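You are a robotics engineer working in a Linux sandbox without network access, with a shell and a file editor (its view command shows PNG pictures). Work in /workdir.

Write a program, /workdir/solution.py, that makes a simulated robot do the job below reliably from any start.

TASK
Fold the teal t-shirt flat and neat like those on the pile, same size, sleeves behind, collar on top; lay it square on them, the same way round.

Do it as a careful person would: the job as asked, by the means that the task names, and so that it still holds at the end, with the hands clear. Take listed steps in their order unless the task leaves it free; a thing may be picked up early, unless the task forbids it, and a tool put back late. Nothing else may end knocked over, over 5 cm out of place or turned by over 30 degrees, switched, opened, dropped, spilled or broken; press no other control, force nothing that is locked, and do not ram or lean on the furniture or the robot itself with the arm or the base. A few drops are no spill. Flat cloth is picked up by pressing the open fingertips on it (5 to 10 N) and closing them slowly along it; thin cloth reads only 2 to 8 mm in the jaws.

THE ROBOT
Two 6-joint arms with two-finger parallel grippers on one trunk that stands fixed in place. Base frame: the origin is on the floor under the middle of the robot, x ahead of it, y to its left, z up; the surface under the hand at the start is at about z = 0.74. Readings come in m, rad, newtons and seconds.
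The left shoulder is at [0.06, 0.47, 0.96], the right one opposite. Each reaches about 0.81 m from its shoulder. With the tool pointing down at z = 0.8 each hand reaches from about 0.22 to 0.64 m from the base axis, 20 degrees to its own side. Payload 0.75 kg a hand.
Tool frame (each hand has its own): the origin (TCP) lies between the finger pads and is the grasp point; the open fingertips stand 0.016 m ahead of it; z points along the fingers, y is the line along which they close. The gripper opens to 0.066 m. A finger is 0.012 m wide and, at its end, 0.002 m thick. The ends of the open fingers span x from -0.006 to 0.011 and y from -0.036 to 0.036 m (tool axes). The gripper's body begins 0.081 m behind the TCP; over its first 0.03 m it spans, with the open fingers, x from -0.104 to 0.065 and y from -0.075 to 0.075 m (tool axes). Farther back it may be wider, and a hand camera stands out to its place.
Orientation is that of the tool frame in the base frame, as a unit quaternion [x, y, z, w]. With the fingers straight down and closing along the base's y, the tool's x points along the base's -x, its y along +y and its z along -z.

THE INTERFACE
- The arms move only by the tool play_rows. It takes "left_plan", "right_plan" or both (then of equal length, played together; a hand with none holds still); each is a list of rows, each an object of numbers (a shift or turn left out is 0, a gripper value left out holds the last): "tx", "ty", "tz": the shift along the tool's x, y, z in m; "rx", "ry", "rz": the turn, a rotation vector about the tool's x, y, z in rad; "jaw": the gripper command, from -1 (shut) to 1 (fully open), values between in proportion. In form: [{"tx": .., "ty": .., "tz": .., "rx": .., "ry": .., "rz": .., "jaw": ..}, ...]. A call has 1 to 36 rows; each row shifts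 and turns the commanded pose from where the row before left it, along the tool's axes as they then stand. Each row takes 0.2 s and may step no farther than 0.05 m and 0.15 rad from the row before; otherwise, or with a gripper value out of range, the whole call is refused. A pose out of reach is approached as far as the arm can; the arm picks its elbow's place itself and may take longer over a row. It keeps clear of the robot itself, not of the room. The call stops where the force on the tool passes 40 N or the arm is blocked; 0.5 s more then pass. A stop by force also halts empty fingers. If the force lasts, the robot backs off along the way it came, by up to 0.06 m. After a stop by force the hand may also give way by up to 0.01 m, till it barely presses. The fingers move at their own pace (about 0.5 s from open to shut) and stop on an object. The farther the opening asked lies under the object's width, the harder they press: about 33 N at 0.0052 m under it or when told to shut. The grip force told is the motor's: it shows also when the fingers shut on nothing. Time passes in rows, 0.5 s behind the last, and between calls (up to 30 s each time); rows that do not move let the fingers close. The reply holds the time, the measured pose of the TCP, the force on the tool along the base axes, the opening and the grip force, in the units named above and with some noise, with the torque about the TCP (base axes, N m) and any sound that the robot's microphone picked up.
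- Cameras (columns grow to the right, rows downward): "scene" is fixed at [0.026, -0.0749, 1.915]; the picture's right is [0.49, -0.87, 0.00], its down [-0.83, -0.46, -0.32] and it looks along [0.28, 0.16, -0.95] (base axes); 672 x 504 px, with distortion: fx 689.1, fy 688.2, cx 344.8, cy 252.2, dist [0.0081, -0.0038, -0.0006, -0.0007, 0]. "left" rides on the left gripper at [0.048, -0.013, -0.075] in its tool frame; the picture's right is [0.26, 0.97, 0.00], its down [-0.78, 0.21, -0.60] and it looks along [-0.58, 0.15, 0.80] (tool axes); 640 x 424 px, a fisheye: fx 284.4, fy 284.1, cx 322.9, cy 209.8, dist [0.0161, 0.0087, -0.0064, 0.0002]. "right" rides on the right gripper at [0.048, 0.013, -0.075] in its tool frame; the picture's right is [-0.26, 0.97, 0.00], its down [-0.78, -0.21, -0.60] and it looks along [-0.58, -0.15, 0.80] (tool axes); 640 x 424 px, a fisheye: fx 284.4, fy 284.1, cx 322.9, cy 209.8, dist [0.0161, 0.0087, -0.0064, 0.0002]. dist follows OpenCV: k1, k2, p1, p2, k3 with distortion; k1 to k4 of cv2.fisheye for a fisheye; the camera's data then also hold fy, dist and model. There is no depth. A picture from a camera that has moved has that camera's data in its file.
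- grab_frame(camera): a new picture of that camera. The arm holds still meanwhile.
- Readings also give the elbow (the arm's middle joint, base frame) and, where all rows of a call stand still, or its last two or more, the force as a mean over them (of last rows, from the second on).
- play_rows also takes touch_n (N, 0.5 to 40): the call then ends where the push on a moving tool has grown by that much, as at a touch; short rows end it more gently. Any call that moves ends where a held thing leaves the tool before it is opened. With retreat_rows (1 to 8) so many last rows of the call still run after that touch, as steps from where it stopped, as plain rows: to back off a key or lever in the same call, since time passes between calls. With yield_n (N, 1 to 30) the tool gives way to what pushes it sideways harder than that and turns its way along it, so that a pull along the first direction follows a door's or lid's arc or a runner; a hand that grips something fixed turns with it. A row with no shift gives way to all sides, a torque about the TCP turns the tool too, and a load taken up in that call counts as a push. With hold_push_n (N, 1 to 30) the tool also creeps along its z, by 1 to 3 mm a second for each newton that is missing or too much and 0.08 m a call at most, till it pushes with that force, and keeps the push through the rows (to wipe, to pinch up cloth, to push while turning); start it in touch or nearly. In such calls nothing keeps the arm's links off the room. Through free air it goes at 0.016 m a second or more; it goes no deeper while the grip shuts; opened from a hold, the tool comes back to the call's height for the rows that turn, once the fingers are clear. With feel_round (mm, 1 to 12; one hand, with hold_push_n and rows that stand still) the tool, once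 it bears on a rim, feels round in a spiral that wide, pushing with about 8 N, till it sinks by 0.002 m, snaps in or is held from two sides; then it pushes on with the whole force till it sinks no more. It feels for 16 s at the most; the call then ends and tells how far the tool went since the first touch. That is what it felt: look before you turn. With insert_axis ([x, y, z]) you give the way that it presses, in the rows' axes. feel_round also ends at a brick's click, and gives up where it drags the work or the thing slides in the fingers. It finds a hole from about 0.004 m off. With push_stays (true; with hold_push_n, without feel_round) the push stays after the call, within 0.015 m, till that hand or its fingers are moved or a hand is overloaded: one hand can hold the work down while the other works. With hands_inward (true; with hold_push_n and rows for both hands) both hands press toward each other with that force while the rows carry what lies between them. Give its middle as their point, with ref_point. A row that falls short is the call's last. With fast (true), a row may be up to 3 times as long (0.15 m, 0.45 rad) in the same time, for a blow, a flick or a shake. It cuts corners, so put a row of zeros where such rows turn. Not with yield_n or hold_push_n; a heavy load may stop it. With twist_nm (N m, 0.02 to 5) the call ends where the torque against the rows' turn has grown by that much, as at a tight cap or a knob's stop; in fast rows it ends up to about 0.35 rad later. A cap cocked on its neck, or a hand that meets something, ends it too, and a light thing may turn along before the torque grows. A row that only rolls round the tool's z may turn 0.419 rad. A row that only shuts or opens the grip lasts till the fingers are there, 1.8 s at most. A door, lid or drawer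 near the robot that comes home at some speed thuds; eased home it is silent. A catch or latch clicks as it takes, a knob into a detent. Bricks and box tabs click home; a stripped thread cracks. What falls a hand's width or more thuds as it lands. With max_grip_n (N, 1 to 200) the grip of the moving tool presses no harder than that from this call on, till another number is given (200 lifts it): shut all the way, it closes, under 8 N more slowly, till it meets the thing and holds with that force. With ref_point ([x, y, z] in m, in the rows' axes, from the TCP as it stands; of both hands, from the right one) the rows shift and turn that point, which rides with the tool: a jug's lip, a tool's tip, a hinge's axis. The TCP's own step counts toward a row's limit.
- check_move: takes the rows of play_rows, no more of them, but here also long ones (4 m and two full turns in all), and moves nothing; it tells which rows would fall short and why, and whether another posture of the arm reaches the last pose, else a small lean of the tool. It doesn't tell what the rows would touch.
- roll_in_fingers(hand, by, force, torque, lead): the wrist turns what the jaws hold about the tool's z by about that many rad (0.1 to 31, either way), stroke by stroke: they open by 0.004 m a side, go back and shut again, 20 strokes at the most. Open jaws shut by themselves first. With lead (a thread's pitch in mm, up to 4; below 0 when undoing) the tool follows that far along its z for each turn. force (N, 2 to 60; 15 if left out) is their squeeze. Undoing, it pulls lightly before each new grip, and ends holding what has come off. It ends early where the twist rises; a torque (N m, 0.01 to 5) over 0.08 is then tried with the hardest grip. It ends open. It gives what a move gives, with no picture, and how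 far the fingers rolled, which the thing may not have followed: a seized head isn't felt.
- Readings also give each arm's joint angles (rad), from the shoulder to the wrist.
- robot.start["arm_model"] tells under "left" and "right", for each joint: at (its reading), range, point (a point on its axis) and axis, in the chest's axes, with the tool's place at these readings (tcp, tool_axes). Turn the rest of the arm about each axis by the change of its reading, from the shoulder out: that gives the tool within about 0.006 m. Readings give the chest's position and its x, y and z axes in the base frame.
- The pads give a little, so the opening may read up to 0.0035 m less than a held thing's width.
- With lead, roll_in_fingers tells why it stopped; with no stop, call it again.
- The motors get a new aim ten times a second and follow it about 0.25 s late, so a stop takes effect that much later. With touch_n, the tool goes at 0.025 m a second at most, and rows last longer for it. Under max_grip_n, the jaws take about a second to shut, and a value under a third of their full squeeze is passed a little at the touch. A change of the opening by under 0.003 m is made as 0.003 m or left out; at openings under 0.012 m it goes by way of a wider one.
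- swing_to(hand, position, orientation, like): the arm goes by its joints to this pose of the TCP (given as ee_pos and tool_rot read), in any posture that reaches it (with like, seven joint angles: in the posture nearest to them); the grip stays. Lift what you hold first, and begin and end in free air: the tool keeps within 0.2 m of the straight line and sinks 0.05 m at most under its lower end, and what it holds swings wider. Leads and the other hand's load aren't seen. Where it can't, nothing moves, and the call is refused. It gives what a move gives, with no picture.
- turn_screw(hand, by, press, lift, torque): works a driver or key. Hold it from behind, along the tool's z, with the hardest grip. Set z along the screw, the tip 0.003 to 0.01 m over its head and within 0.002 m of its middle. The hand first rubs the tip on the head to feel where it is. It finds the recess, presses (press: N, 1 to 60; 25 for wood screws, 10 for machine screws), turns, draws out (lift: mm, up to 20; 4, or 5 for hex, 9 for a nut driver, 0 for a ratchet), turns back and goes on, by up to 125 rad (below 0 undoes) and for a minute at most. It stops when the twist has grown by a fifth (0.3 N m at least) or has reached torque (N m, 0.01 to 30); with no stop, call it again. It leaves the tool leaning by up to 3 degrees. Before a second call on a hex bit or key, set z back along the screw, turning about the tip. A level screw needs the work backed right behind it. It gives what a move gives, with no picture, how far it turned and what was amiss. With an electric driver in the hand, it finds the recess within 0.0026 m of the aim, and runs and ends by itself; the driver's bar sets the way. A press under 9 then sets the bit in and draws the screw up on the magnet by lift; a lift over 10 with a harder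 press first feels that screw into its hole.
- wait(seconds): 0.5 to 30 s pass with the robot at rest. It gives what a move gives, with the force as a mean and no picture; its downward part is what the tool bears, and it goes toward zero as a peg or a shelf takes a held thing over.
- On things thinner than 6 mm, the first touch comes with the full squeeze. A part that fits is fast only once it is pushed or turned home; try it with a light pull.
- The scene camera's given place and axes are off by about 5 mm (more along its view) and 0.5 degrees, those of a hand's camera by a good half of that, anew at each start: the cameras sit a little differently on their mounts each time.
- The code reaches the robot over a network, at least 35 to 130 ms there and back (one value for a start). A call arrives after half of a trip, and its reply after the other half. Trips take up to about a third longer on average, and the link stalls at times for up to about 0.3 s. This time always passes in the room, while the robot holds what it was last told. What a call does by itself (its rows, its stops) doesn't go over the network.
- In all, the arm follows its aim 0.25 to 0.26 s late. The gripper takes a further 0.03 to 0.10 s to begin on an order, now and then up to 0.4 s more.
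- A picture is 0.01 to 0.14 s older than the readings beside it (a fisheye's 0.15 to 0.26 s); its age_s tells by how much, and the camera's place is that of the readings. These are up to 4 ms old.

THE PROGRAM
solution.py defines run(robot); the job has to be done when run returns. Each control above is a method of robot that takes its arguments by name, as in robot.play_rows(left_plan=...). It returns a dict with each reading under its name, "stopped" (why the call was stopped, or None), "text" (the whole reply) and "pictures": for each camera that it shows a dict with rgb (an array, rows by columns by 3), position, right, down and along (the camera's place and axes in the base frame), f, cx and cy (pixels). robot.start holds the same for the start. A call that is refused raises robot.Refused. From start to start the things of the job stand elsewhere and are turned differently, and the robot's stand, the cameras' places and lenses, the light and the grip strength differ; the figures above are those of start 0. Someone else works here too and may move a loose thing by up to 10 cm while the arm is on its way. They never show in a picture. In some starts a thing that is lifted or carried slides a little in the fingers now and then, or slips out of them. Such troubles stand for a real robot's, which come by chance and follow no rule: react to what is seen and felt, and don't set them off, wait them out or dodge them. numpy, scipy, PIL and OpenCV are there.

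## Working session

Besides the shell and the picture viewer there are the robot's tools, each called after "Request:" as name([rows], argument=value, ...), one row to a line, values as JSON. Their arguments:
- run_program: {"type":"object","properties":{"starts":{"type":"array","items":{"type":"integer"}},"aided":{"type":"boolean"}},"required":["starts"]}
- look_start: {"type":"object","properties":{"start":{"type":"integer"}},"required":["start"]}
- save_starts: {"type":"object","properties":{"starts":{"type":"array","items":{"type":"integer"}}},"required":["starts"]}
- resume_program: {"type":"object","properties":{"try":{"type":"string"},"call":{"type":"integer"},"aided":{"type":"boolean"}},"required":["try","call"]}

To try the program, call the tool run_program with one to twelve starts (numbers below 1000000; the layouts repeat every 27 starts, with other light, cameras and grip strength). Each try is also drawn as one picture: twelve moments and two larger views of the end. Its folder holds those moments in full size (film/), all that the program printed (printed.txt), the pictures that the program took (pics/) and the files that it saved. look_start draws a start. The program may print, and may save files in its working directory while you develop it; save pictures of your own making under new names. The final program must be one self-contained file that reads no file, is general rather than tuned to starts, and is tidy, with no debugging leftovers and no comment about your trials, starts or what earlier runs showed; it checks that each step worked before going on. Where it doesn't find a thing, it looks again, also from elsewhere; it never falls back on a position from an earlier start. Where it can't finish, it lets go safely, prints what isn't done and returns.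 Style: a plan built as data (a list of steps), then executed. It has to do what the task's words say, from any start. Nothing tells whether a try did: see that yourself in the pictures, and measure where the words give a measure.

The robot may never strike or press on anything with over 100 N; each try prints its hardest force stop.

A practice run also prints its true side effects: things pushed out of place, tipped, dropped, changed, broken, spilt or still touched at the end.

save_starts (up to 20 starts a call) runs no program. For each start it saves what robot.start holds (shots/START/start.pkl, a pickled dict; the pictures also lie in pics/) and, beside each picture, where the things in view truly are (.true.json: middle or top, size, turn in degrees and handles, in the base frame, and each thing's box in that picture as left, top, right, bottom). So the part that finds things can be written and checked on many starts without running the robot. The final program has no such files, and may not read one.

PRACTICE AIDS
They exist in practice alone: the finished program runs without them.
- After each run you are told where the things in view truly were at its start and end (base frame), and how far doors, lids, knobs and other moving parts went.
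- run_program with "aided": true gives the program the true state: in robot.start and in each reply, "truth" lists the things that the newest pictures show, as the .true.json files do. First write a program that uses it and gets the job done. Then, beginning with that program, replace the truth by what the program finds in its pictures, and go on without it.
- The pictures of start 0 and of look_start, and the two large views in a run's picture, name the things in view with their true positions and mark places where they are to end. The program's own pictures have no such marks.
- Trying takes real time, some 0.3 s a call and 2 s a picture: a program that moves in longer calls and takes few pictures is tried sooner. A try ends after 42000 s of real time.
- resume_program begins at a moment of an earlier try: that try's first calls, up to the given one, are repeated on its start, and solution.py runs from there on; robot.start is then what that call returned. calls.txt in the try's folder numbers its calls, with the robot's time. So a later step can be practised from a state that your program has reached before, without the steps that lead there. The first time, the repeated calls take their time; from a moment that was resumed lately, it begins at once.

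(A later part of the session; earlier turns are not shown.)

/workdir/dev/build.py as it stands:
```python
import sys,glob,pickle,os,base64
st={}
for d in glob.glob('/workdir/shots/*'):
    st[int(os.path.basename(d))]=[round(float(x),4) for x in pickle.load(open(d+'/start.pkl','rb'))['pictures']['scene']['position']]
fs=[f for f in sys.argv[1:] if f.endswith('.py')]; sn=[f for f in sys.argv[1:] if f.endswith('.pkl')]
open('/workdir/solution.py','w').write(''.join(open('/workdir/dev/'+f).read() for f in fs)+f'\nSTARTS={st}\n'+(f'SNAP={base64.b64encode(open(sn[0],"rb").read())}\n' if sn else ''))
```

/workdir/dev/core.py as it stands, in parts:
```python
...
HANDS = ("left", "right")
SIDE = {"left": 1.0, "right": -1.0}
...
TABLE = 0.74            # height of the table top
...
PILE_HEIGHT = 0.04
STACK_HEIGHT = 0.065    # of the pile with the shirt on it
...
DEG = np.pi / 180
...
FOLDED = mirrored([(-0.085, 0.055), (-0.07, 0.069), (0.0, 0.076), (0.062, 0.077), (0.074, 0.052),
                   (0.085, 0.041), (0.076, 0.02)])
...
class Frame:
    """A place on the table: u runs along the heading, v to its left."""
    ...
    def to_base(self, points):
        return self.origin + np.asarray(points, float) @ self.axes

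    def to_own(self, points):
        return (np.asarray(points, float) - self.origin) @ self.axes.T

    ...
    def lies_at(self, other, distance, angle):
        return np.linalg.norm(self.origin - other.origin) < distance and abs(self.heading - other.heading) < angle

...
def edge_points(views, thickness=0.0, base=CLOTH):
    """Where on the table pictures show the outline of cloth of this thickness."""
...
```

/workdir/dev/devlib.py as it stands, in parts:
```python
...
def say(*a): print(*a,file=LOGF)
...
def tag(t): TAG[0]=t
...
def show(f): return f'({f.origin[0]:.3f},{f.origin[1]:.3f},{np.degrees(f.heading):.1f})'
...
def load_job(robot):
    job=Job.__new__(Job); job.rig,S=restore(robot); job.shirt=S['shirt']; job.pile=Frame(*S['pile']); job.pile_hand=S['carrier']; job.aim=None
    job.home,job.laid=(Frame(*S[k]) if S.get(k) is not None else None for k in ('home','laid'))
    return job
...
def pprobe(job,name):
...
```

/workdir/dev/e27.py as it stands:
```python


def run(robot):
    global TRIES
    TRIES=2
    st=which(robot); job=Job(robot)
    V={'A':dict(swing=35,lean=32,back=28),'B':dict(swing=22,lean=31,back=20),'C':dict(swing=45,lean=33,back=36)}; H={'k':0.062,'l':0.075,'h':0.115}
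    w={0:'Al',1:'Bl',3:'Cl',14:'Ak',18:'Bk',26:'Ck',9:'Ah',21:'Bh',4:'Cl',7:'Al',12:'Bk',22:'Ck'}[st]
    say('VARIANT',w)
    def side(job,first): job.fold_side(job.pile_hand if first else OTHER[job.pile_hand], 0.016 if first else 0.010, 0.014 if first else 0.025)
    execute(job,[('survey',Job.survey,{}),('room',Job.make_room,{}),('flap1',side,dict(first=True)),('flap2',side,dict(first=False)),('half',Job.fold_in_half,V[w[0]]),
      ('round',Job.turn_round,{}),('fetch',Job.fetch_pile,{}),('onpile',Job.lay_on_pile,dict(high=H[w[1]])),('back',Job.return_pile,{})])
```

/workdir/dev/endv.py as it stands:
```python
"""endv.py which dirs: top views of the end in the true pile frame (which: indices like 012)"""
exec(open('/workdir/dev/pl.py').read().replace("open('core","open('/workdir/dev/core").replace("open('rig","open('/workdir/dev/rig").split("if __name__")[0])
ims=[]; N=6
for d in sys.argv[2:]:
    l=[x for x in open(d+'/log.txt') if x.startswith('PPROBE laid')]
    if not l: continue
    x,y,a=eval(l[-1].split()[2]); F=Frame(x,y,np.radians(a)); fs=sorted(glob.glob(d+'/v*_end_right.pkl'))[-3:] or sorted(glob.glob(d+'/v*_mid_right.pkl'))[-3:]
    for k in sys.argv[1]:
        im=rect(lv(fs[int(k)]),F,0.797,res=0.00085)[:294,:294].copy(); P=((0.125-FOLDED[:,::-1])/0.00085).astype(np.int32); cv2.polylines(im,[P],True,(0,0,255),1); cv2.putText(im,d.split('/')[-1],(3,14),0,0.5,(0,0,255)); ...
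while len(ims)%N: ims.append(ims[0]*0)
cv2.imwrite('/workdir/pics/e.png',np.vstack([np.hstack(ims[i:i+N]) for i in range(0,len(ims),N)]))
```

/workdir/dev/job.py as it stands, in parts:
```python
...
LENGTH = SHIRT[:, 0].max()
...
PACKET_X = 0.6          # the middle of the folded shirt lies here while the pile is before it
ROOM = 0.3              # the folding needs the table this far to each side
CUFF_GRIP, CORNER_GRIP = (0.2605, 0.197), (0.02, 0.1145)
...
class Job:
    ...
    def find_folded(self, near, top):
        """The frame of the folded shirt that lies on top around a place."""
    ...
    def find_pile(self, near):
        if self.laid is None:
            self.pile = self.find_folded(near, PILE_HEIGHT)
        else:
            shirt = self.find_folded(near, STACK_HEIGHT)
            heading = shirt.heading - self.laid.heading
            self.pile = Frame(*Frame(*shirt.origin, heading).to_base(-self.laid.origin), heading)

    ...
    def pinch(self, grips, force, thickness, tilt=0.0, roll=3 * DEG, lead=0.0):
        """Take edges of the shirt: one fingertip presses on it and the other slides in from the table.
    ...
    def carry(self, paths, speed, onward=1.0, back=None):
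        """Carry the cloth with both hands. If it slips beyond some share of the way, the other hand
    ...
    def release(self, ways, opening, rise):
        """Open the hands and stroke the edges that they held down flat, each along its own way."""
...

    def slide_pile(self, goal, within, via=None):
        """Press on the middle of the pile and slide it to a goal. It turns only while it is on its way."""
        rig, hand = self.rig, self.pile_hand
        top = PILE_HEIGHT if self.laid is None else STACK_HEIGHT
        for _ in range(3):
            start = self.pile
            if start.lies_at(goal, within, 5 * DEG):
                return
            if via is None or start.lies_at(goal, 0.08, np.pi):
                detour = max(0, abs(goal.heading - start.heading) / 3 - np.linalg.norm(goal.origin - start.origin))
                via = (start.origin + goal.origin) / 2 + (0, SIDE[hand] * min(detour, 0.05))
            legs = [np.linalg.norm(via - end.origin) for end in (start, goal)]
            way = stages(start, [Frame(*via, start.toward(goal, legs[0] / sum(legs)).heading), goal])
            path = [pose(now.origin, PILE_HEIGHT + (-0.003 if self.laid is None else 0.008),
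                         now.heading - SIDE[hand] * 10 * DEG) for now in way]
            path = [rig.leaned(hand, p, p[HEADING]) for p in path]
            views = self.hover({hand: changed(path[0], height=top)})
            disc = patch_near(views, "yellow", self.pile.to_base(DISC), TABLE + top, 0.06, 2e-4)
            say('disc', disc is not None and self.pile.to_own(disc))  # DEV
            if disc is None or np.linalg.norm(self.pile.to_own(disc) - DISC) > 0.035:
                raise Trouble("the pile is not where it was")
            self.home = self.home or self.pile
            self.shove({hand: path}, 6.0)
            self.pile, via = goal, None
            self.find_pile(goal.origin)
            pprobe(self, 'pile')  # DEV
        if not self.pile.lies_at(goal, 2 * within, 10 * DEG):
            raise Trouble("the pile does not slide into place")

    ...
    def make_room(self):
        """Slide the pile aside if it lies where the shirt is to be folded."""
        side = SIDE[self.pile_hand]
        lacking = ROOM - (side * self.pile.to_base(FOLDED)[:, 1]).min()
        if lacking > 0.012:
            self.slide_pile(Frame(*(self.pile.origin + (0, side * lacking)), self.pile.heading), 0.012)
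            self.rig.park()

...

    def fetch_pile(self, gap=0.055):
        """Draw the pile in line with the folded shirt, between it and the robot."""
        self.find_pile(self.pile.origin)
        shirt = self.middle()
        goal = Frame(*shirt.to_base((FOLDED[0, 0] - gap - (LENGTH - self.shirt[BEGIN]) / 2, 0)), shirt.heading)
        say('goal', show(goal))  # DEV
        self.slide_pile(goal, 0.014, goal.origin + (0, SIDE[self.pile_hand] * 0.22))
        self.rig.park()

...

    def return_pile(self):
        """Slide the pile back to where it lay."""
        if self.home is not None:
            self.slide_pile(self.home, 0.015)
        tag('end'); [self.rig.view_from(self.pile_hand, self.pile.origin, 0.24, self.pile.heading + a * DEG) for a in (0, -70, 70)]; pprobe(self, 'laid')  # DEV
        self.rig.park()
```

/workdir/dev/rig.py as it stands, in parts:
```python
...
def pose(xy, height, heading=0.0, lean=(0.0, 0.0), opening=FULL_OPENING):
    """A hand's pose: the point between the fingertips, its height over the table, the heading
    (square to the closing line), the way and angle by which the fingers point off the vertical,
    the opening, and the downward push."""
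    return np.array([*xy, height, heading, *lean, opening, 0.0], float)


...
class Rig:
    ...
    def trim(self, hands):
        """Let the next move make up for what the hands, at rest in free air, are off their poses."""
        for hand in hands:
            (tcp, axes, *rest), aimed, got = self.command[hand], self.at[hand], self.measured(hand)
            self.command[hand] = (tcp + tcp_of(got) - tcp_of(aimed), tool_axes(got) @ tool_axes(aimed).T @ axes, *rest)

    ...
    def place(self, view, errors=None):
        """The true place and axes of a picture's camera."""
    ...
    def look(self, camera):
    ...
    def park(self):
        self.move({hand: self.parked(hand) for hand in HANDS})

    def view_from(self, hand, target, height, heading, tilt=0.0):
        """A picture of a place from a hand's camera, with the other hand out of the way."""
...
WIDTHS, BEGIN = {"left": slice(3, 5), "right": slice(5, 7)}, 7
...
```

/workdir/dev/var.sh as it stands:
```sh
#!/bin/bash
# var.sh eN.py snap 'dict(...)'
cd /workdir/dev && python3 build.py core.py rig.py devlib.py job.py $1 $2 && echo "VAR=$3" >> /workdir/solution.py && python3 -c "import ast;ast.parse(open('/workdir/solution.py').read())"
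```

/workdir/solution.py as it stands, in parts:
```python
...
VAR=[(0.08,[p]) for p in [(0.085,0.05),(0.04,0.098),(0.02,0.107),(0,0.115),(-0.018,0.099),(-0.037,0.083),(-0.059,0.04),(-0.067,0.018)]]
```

View /workdir/pics/m.png

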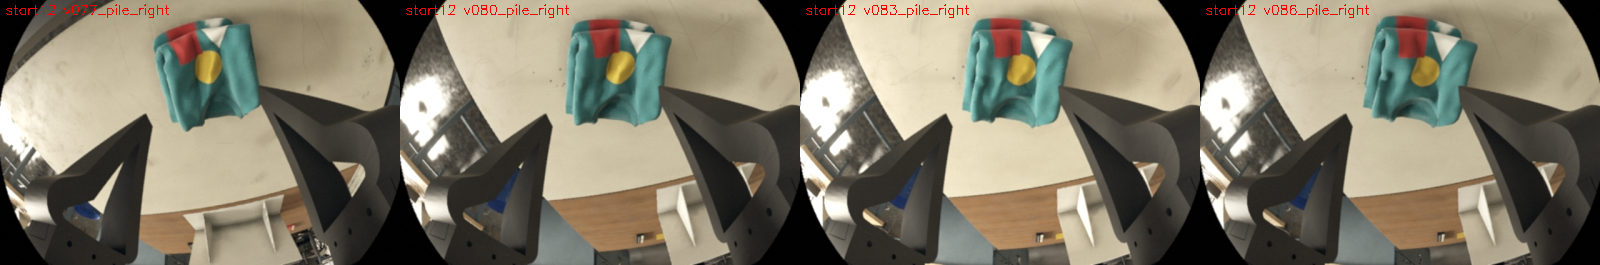

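```bash
cd /workdir/dev && python3 - <<'E'
s=open('job.py').read()
def rep(a,b,n=1):
    global s
    assert s.count(a)==n,(a,s.count(a)); s=s.replace(a,b)
rep("def slide_pile(self, goal, within, via=None):","def slide_pile(self, goal, within, via=None):")
rep("start.lies_at(goal, within, 5 * DEG):\n                return\n            if via","start.lies_at(goal, *within):\n                return\n            if via")
rep("self.pile.lies_at(goal, 2 * within, 10 * DEG)","self.pile.lies_at(goal, *np.multiply(within, 1.7))")
rep("self.pile.heading), 0.012)","self.pile.heading), (0.012, 15 * DEG))")
rep("self.slide_pile(self.home, 0.015)","self.slide_pile(self.home, (0.022, 14 * DEG))")
a=s.index("    def fetch_pile("); b=s.index("    def return_pile(")
s=s[:a]+'''    def before_shirt(self):
        """The place for the pile in line with the folded shirt, between it and the robot."""
        shirt = self.middle()
        return Frame(*shirt.to_base((FOLDED[0, 0] - GAP - (LENGTH - self.shirt[BEGIN]) / 2, 0)), shirt.heading)

    def fetch_pile(self):
        """Draw the pile in front of the folded shirt."""
        self.find_pile(self.pile.origin)
        goal = self.before_shirt()
        say('goal', show(goal))  # DEV
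        self.slide_pile(goal, (0.014, 5 * DEG), goal.origin + (0, SIDE[self.pile_hand] * 0.22))
        self.rig.park()

    def trailing_offset(self):
        """How far to the left of the pile's middle the far end of the held shirt lies."""
        sides = []
        for hand in HANDS:
            u, v = self.pile.to_own(edge_points([self.rig.look(hand)], base=TABLE + PILE_HEIGHT + 0.012)).T
            out = SIDE[hand] * v[(u > 0.03) & (u < 0.12)]
            sides.append(out[(out > 0.04) & (out < 0.14)])
        say('trailing', [(len(s), len(s) and round(np.percentile(s, 75) * 1000)) for s in sides])  # DEV
        return (np.percentile(sides[0], 75) - np.percentile(sides[1], 75)) / 2 if min(map(len, sides)) > 5 else 0.0

    def lay_on_pile(self, apart=0.056, uneven=0.0, gain=7.0):
        """Take the fold with both hands and draw the shirt onto the pile, slowly so that the pile stays."""
        if not self.pile.lies_at(self.before_shirt(), 0.025, 9 * DEG):
            self.fetch_pile()
        pile, middle, tilt, inset = self.pile, self.middle(), 16 * DEG, 0.018
        grip = inset - (LENGTH - self.shirt[BEGIN]) / 2
        self.pinch({h: (middle.to_base((grip + SIDE[h] * uneven, SIDE[h] * apart)), middle.heading + np.pi,
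                        middle.heading + SIDE[h] * np.pi / 2, inset + 0.016 + SIDE[h] * uneven) for h in HANDS},
                   6.0, 0.004, -tilt, 5 * DEG, 0.002)

        def held(place, steps, aside=0.0, skew=0.0):
            frames = [(Frame(*place.to_base((u, aside)), place.heading + skew), height) for u, height in steps]
            return {h: [pose(f.to_base((0, SIDE[h] * apart)), PILE_HEIGHT + height, f.heading + SIDE[h] * np.pi / 2,
                             -SIDE[h] * f.axes[1] * tilt, 0) for f, height in frames] for h in HANDS}

        tag('lift')  # DEV
        self.carry(held(middle, [(grip, -0.02), (grip - 0.01, 0.04)]), 0.1)
        self.rig.trim(HANDS)
        tag('lay')  # DEV
        self.carry(held(pile, [(0.085, 0.038), (0.04, 0.064), (0.0, 0.075), (grip + 0.036, 0.056)]), 0.022, 0.0)
        aside = skew = 0.0
        for steps in ([(grip + 0.014, 0.042)], [(grip + 0.004, 0.034), (grip, 0.018)]):
            pprobe(self, 'held')  # DEV
            offset = np.clip(self.trailing_offset(), -0.02, 0.02)
            aside, skew = aside - 0.2 * offset, skew - gain * offset
            self.carry(held(pile, steps, aside, skew), 0.022, 0.0)
        self.trailing_offset(); pprobe(self, 'held')  # DEV
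        self.release({h: -pile.axes[0] * 0.015 for h in HANDS}, 0.026, 0.004)
        self.laid = Frame(0, 0, 0)
        shirt = self.find_folded(pile.origin, STACK_HEIGHT)
        self.laid = Frame(*pile.to_own(shirt.origin), shirt.heading - pile.heading)
        say('laid', show(self.laid))  # DEV
        pprobe(self, 'laid')  # DEV

'''+s[b:]
rep("ROOM = 0.3 ","GAP = 0.055             # between the two\nROOM = 0.3 ")
open('job.py','w').write(s)
E
cat > e30.py <<'E'


def run(robot):
    job=load_job(robot); job.lay_on_pile(**VAR); pile=job.pile
    tag('end'); [job.rig.view_from(job.pile_hand, pile.origin, 0.24, pile.heading + a * DEG) for a in (0, -70, 70)]; pprobe(job, 'laid')
E
./var.sh e30.py ../runs/041_start0/snap_fetch.pkl "dict(uneven=0.005)"
```

```text
(no output)
```

Request:
resume_program(try="041_start0", call=249, aided=true)

```text
start 0: the program crashed; ended at 392 s after 13 calls; force stops 0; side effects: club pile was pushed out of place; club tee is still touched; picture: runs/047_start0/film.png
truly, at the start (base frame, m): teal t-shirt middle [0.407, 0.119, 0.742], its own corners (two of the hem, then the upper outer ends) [[0.21, 0.006, 0.742], [0.241, 0.273, 0.745], [0.518, 0.316, 0.743], [0.47, -0.099, 0.743]], the middle of its top edge [0.566, 0.1, 0.742], 100% lying open; folded teal t-shirt middle [0.454, -0.296, 0.77], turned -77.0 degrees; folded teal t-shirt middle [0.454, -0.299, 0.75], turned -79.0 degrees
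truly, at the end (base frame, m): teal t-shirt middle [0.573, 0.015, 0.751], its own corners (two of the hem, then the upper outer ends) [[0.64, 0.07, 0.753], [0.616, -0.031, 0.751], [0.618, 0.036, 0.748], [0.597, -0.012, 0.75]], the middle of its top edge [0.658, 0.011, 0.742], 27% lying open; folded teal t-shirt middle [0.382, 0.018, 0.77], turned -95.0 degrees; folded teal t-shirt middle [0.378, 0.004, 0.75], turned -97.0 degrees; leaflet middle [0.961, 0.04, 0.873], turned 90.0 degrees
Traceback (most recent call last):
  File "solution.py", line 1205, in run
    job=load_job(robot); job.lay_on_pile(**VAR); pile=job.pile
                         ~~~~~~~~~~~~~~~^^^^^^^
  File "solution.py", line 1178, in lay_on_pile
    self.carry(held(middle, [(grip, -0.02), (grip - 0.01, 0.04)]), 0.1)
    ~~~~~~~~~~^^^^^^^^^^^^^^^^^^^^^^^^^^^^^^^^^^^^^^^^^^^^^^^^^^^^^^^^^
  File "solution.py", line 895, in carry
    raise Trouble("the cloth slipped from a hand")
<run_path>.Trouble: the cloth slipped from a hand
```

```bash
cd /workdir/dev; ./var.sh e30.py ../runs/041_start0/snap_fetch.pkl "dict(uneven=-0.005)"
```

```text
(no output)
```

Request:
resume_program(try="041_start0", call=249, aided=true)

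```text
start 0: the program ran to its end; ended at 441 s after 50 calls; force stops 0; side effects: club pile was pushed out of place; picture: runs/048_start0/film.png
truly, at the start (base frame, m): teal t-shirt middle [0.407, 0.119, 0.742], its own corners (two of the hem, then the upper outer ends) [[0.21, 0.006, 0.742], [0.241, 0.273, 0.745], [0.518, 0.316, 0.743], [0.47, -0.099, 0.743]], the middle of its top edge [0.566, 0.1, 0.742], 100% lying open; folded teal t-shirt middle [0.454, -0.296, 0.77], turned -77.0 degrees; folded teal t-shirt middle [0.454, -0.299, 0.75], turned -79.0 degrees
truly, at the end (base frame, m): teal t-shirt middle [0.373, 0.017, 0.791], its own corners (two of the hem, then the upper outer ends) [[0.45, 0.076, 0.788], [0.423, -0.033, 0.791], [0.418, 0.033, 0.787], [0.401, -0.013, 0.791]], the middle of its top edge [0.463, 0.011, 0.782], 31% lying open; folded teal t-shirt middle [0.378, 0.004, 0.75], turned -97.0 degrees
```

```bash
cd /workdir/runs && D=$(ls -d 04* | tail -2); for d in $D; do echo $d; grep -E '^(trailing|laid|PPROBE|close|lift)' $d/log.txt | cut -c1-150; done; python3 ../dev/endv.py 012 $D
```

```text
047_start0
close    t=388/55 l xy=[0.539 0.061] h=6.3 a=[ 86.   4. -16.] d=[-0.9 -4.6  4. ] F=[-7.2, 5.1, 15.2] w=6.2 g=33
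close    t=388/55 r xy=[ 0.518 -0.036] h=6.3 a=[-93.   6.  16.] d=[-2.4  6.   3.6] F=[-8.4, -7.1, 12.3] w=3.2 g=6
lift     t=390/73 l xy=[0.526 0.068] h=70.2 a=[ 86.  -1. -16.] d=[ 3.7 -1.1 -9.8] F=[5.4, -3.0, 0.3] w=6.0 g=33
lift     t=390/73 r xy=[ 0.515 -0.045] h=74.3 a=[-94.   1.  16.] d=[-0.3 -1.4 -5.7] F=[-5.0, -4.6, 0.4] w=0.0 g=26
lift     t=392/89 l xy=[0.54  0.061] h=8.9 a=[ 86.   4. -17.] d=[ 0.2 -4.8  6.6] F=[3.7, -1.5, 13.8] w=6.0 g=33
lift     t=392/89 r xy=[ 0.523 -0.044] h=5.5 a=[-94.   6.  16.] d=[ 2.6 -2.   2.7] F=[7.8, 5.2, 3.3] w=0.0 g=26
048_start0
close    t=388/57 l xy=[0.529 0.061] h=6.5 a=[ 85.   4. -17.] d=[-1.  -5.9  3.8] F=[-9.4, 6.7, 12.7] w=3.8 g=12
close    t=388/57 r xy=[ 0.527 -0.035] h=5.0 a=[-93.   6.  16.] d=[-4.3  7.1  2.7] F=[-9.2, -5.6, 11.9] w=6.8 g=16
lift     t=389/73 l xy=[0.526 0.066] h=79.2 a=[ 86.  -1. -16.] d=[ 3.3 -3.  -0.8] F=[-1.3, 1.8, -2.3] w=3.0 g=10
lift     t=389/73 r xy=[ 0.514 -0.045] h=77.2 a=[-94.   1.  16.] d=[-1.2 -2.3 -2.8] F=[0.8, 0.6, -3.6] w=6.2 g=15
PPROBE held (0.382,0.018,-5.0) low(-2,-14,-2) (90,55,7) (66,-54,11) (59,12,7) (43,-34,10) (100,-8,-10) (19,-6,22) top 70
trailing [(26, 83), (33, 96)]
PPROBE held (0.382,0.018,-5.0) low(-2,-14,-2) (73,58,8) (51,-51,11) (42,14,7) (26,-31,10) (90,-5,1) (1,-2,17) top 59
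trailing [(31, 85), (35, 94)]
trailing [(15, 89), (37, 91)]
PPROBE held (0.382,0.018,-5.0) low(-2,-14,-2) (62,64,9) (45,-47,11) (34,19,7) (20,-29,11) (81,0,2) (-7,-1,12) top 36
laid (-0.001,-0.008,-1.9)
PPROBE laid (0.382,0.018,-5.0) low(-2,-14,-2) (62,63,8) (45,-47,11) (34,18,7) (21,-29,11) (81,0,2) (-8,-1,11) top 31
PPROBE laid (0.382,0.018,-5.0) low(-2,-14,-2) (62,63,8) (45,-47,11) (34,18,7) (21,-29,11) (81,0,2) (-8,-1,11) top 31
```

View /workdir/pics/e.png

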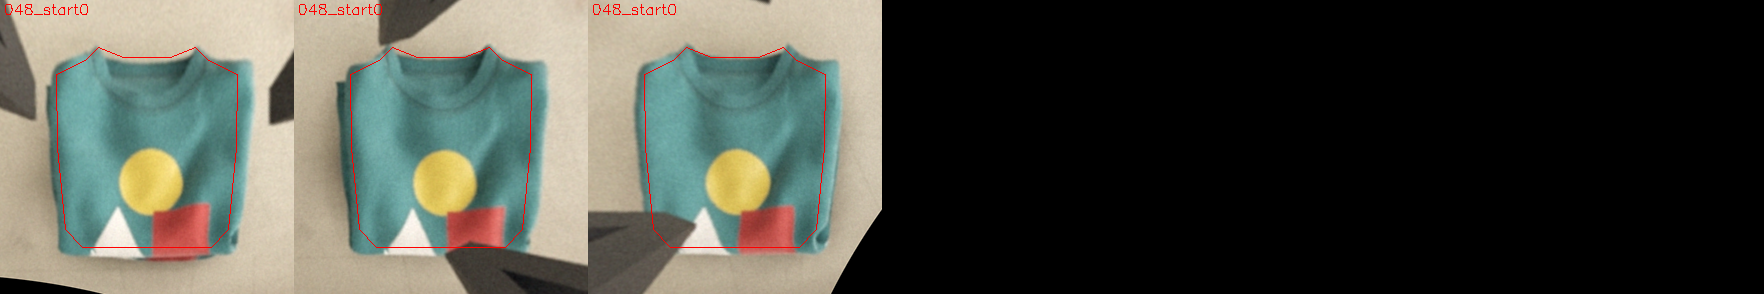

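```bash
cd /workdir/dev && ls && wc -l core.py rig.py job.py devlib.py e27.py e30.py build.py && cat core.py
```

```text
bias.py
big.py
build.py
calib.py
calib2.py
calib3.py
calib4.py
core.py
core_old.py
core_v2.py
cover.py
crop.py
devlib.py
e1.py
e10.py
e11.py
e12.py
e13.py
e14.py
e15.py
e16.py
e17.py
e18.py
e19.py
e2.py
e20.py
e21.py
e22.py
e23.py
e24.py
e25.py
e26.py
e27.py
e28.py
e29.py
e3.py
e30.py
e4.py
e5.py
e6.py
e7.py
e8.py
e9.py
edge.py
endv.py
fric.py
fric2.py
fric3.py
fric4.py
fric5.py
geo.py
gv.py
gw.py
job.py
job_old.py
job_v2.py
job_v3.py
job_v4.py
job_v5.py
job_v6.py
job_v7.py
job_v8.py
job_v9.py
kfit.py
kin.py
lay.py
lib0.py
lk.py
lv.py
mont.py
ov.py
pl.py
pl2.py
rig.py
rig_old.py
rig_v2.py
rig_v5.py
t1.py
t2.py
tv.sh
var.sh
vm.py
  251 core.py
  345 rig.py
  514 job.py
   91 devlib.py
   12 e27.py
    5 e30.py
    6 build.py
 1224 total
import numpy as np
import cv2
from scipy.spatial.transform import Rotation

HANDS = ("left", "right")
SIDE = {"left": 1.0, "right": -1.0}
OTHER = {"left": "right", "right": "left"}
TABLE = 0.74            # height of the table top
CLOTH = TABLE + 0.003   # height of the edge of a flat garment
PILE_HEIGHT = 0.04
STACK_HEIGHT = 0.065    # of the pile with the shirt on it
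PILE_EDGE = TABLE + PILE_HEIGHT - 0.01   # height at which the pile's outline is seen
TIP = 0.016             # the fingertips stand this far ahead of the TCP
FULL_OPENING = 0.066
DEG = np.pi / 180


def mirrored(half):
    return np.array(half + [(u, -v) for u, v in half[::-1]])


# Outlines as (toward the collar, sideways): the open t-shirt from its hem, a folded one from its middle.
SHIRT = mirrored([(0.0, 0.1345), (0.2065, 0.1345), (0.1905, 0.173), (0.264, 0.2175), (0.2915, 0.175),
                  (0.3215, 0.115), (0.3465, 0.058), (0.357, 0.046), (0.3465, 0.025), (0.343, 0.008)])
FOLDED = mirrored([(-0.085, 0.055), (-0.07, 0.069), (0.0, 0.076), (0.062, 0.077), (0.074, 0.052),
                   (0.085, 0.041), (0.076, 0.02)])
DISC = np.array([-0.038, 0.013])   # the yellow disc of the print on a folded shirt


# ---------------------------------------------------------------- geometry

def turn(vector):
    """Rotation matrix of a rotation vector."""
    return cv2.Rodrigues(np.asarray(vector, float))[0]


def turn_of(matrix):
    """Rotation vector of a rotation matrix."""
    return Rotation.from_matrix(matrix).as_rotvec()


def unit(angle):
    return np.array([np.cos(angle), np.sin(angle)])


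class Frame:
    """A place on the table: u runs along the heading, v to its left."""

    def __init__(self, x, y, heading):
        self.origin, self.heading = np.array([x, y], float), float(heading)
        self.axes = np.array([unit(heading), unit(heading + np.pi / 2)])

    def to_base(self, points):
        return self.origin + np.asarray(points, float) @ self.axes

    def to_own(self, points):
        return (np.asarray(points, float) - self.origin) @ self.axes.T

    def numbers(self):
        return np.r_[self.origin, self.heading]

    def toward(self, other, share):
        return Frame(*(self.numbers() + share * (other.numbers() - self.numbers())))

    def lies_at(self, other, distance, angle):
        return np.linalg.norm(self.origin - other.origin) < distance and abs(self.heading - other.heading) < angle

    def grid(self, half_length, half_width, step):
        """Points of the table around the origin, by rows and columns."""
        u, v = np.arange(-half_length, half_length, step), np.arange(-half_width, half_width, step)
        return self.to_base(np.stack(np.meshgrid(u, v, indexing="ij"), -1))


def stages(start, stops):
    """Frames from a start through some stops, each leg in four parts."""
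    return [start] + [a.toward(b, share) for a, b in zip([start] + stops, stops) for share in (0.25, 0.5, 0.75, 1)]


def outside_by(polygon, points):
    """Signed distance of points from a clockwise polygon (positive outside), and its gradient."""
    points, sides = np.reshape(points, (-1, 2)), np.roll(polygon, -1, 0) - polygon
    rel = points[:, None] - polygon
    along = np.clip((rel * sides).sum(-1) / (sides * sides).sum(-1), 0, 1)
    off = rel - along[..., None] * sides
    nearest = (off * off).sum(-1).argmin(1)
    off, side = off[np.arange(len(points)), nearest], sides[nearest]
    sign = np.where(side[:, 0] * off[:, 1] > side[:, 1] * off[:, 0], 1.0, -1.0)
    distance = (np.linalg.norm(off, axis=1) + 1e-9) * sign
    return distance, off / distance[:, None]


# ---------------------------------------------------------------- arms

class Chain:
    """Kinematics of one arm's six turning joints, in the base frame."""
    USED = [0, 1, 3, 4, 5, 6]

    def __init__(self, model, chest):
        self.at = np.array(model["at"])[self.USED]
        self.range = np.array(model["range"])[self.USED]
        self.points = np.array(model["point"])[self.USED] + chest
        axes = np.array(model["axis"])[self.USED]
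        self.axes = axes / np.linalg.norm(axes, axis=1, keepdims=True)
        self.tcp = np.array(model["tcp"]) + chest
        self.tool = Rotation.from_matrix(np.array(model["tool_axes"]).T).as_matrix()
        self.shoulder = self.points[1]

    def solve(self, q):
        """TCP, tool axes and Jacobian at these joint angles."""
        rot, shift, axes, points = np.eye(3), np.zeros(3), [], []
        for axis, point, angle in zip(self.axes, self.points, q - self.at):
            axes.append(rot @ axis)
            points.append(rot @ point + shift)
            rot = rot @ turn(axis * angle)
            shift = points[-1] - rot @ point
        tcp, axes = rot @ self.tcp + shift, np.array(axes)
        return tcp, rot @ self.tool, np.hstack([np.cross(axes, tcp - np.array(points)), axes]).T

    def forward(self, q):
        return self.solve(q)[:2]

    def inverse(self, position, axes, q):
        """Joint angles near q for a pose, or None."""
        q = np.array(q, float)
        for _ in range(30):
            tcp, rot, jacobian = self.solve(q)
            error = np.r_[position - tcp, turn_of(axes @ rot.T)]
            if np.abs(error).max() < 1e-4:
                return q
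            step = np.linalg.solve(jacobian.T @ jacobian + 1e-6 * np.eye(6), jacobian.T @ error)
            q += step * min(1.0, 0.4 / np.abs(step).max())
        return None


# ---------------------------------------------------------------- cameras

class View:
    """One picture with the place and axes (rows: right, down, along) of its camera."""

    def __init__(self, name, picture, joints=None):
        self.name, self.joints, self.rgb = name, joints, np.asarray(picture["rgb"])
        self.position = np.array(picture["position"], float)
        self.axes = Rotation.from_matrix([picture[k] for k in ("right", "down", "along")]).as_matrix()
        self.told = (self.position, self.axes)
        self.focal = np.array([picture["f"], picture.get("fy", picture["f"])])
        self.centre = np.array([picture["cx"], picture["cy"]])
        self.dist = np.array(picture.get("dist", np.zeros(5)), float)
        self.fisheye = picture.get("model") == "fisheye"

    def _bend(self, angle):
        k, a2 = self.dist, angle * angle
        return 1 + a2 * (k[0] + a2 * (k[1] + a2 * (k[2] + a2 * k[3])))

    def _distort(self, xy):
        k, x, y = self.dist, xy[..., 0], xy[..., 1]
        r2 = x * x + y * y
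        gain = 1 + r2 * (k[0] + r2 * (k[1] + r2 * k[4]))
        return np.stack([x * gain + 2 * k[2] * x * y + k[3] * (r2 + 2 * x * x),
                         y * gain + k[2] * (r2 + 2 * y * y) + 2 * k[3] * x * y], -1)

    def pixels(self, points):
        own = (np.asarray(points, float) - self.position) @ self.axes.T
        if self.fisheye:
            radius = np.linalg.norm(own[..., :2], axis=-1, keepdims=True) + 1e-9
            angle = np.minimum(np.arctan2(radius, own[..., 2:]), 1.6)
            flat = own[..., :2] * angle * self._bend(angle) / radius
        else:
            flat = self._distort(np.clip(own[..., :2] / np.maximum(own[..., 2:], 1e-3), -1.5, 1.5))
        return flat * self.focal + self.centre

    def rays(self, pixels):
        """Unit rays of pixels, in the camera's own axes."""
        seen = (np.asarray(pixels, float) - self.centre) / self.focal
        if self.fisheye:
            radius = np.linalg.norm(seen, axis=-1, keepdims=True) + 1e-9
            angle = radius
            for _ in range(5):
                angle = radius / self._bend(angle)
            return np.concatenate([seen / radius * np.sin(angle), np.cos(angle)], -1)
        flat = seen
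        for _ in range(5):
            flat = flat + seen - self._distort(flat)
        rays = np.concatenate([flat, np.ones_like(flat[..., :1])], -1)
        return rays / np.linalg.norm(rays, axis=-1, keepdims=True)


def shown_at(view, mask, grid, height):
    """What a mask of the picture holds at a grid of points on a level."""
    pixels = view.pixels(np.dstack([grid, np.full(grid.shape[:2], height)])).astype(np.float32)
    return cv2.remap(mask.astype(np.uint8), pixels[..., 0], pixels[..., 1], cv2.INTER_NEAREST) > 0


def meet_level(position, axes, rays, height):
    """Where a camera's rays meet a level plane, and how far off that is."""
    rays = rays @ axes
    reach = (height - position[2]) / np.minimum(rays[..., 2], -0.05)
    return position[:2] + reach[..., None] * rays[..., :2], reach


def colours(rgb):
    """Masks of a picture's teal cloth, the yellow and red of its print and the table; and its teal-ness."""
    red, green, blue = cv2.GaussianBlur(rgb.astype(np.float32), (0, 0), 0.8).transpose(2, 0, 1)
    teal = (np.minimum(green, blue) - red > 0.14 * (np.maximum(green, blue) + 25)) & (blue < 1.3 * green)
    teal = cv2.morphologyEx(teal.astype(np.uint8), cv2.MORPH_OPEN, np.ones((3, 3))) > 0
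    level = np.median(green[teal]) if teal.any() else 120.0
    bright = (green > 0.92 * level) | (green > 0.65 * level) & (red > 1.1 * blue)
    table = ~teal & bright & (blue > 0.55 * red) & (green > 0.75 * red)
    cast = np.median(blue[table] / green[table]) if table.any() else 0.88
    return {"teal": teal, "red": (red > 1.5 * green + 10) & (blue > 0.7 * green),
            "yellow": (blue < 0.86 * cast * green - 6) & (red > 0.9 * green) & (red < 1.3 * green),
            "table": table, "tealness": (green + blue) / 2 - red}


def cloth_edges(view, spacing=4):
    """Pixels (to a fraction) where cloth borders on bare table, and the way out from each."""
    seen = colours(view.rgb)
    beside = cv2.dilate(seen["teal"].astype(np.uint8), np.ones((41, 41))) > 0
    cloth = cv2.morphologyEx((seen["teal"] | seen["red"] & beside).astype(np.uint8), cv2.MORPH_CLOSE, np.ones((5, 5)))
    found, steps = [np.zeros((0, 4))], np.arange(-4.0, 7.1, 0.5)
    for contour in cv2.findContours(cloth, cv2.RETR_EXTERNAL, cv2.CHAIN_APPROX_NONE)[0]:
        line = contour[:, 0].astype(np.float32)
        if len(line) < 60:
            continue
        ahead = np.roll(line, -4, 0) - np.roll(line, 4, 0)
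        normal = np.c_[-ahead[:, 1], ahead[:, 0]] / (np.linalg.norm(ahead, axis=1, keepdims=True) + 1e-6)
        line, normal = line[::spacing], normal[::spacing]
        probes = (line[:, None] + steps[:, None] * normal[:, None]).astype(np.float32)
        profile, on_table, on_cloth = (
            cv2.remap(image.astype(np.float32), probes[..., 0], probes[..., 1], cv2.INTER_LINEAR)
            for image in (seen["tealness"], seen["table"], cloth))
        profile = np.abs(profile[:, :17] - profile[:, 15:18].mean(1, keepdims=True))
        within = np.clip(0.5 + (profile - profile[:, :3].mean(1, keepdims=True) / 2) / 12, 0, 1)
        offset = steps[0] - 0.25 + 0.5 * within.sum(1)
        good = (on_table[:, -6:].min(1) > 0.5) & (on_cloth[:, :3].min(1) > 0.5)
        found.append(np.c_[line + offset[:, None] * normal, normal][good])
    return np.hsplit(np.vstack(found), 2)


def edge_points(views, thickness=0.0, base=CLOTH):
    """Where on the table pictures show the outline of cloth of this thickness."""
    found = []
    for view in views:
        pixels, normals = cloth_edges(view)
        points, along = (meet_level(view.position, view.axes, view.rays(p), base)[0]
                         for p in (pixels, pixels + normals[:, ::-1] * (1, -1)))
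        out = (along - points)[:, ::-1] * (1, -1)
        out /= np.linalg.norm(out, axis=1, keepdims=True) + 1e-9
        slant = (points - view.position[:2]) / (view.position[2] - base)
        facing_away = (out * slant).sum(1, keepdims=True) > 0
        found.append(points - slant * thickness * np.where(facing_away, 0.85, 0.3))
    return np.vstack(found)
```

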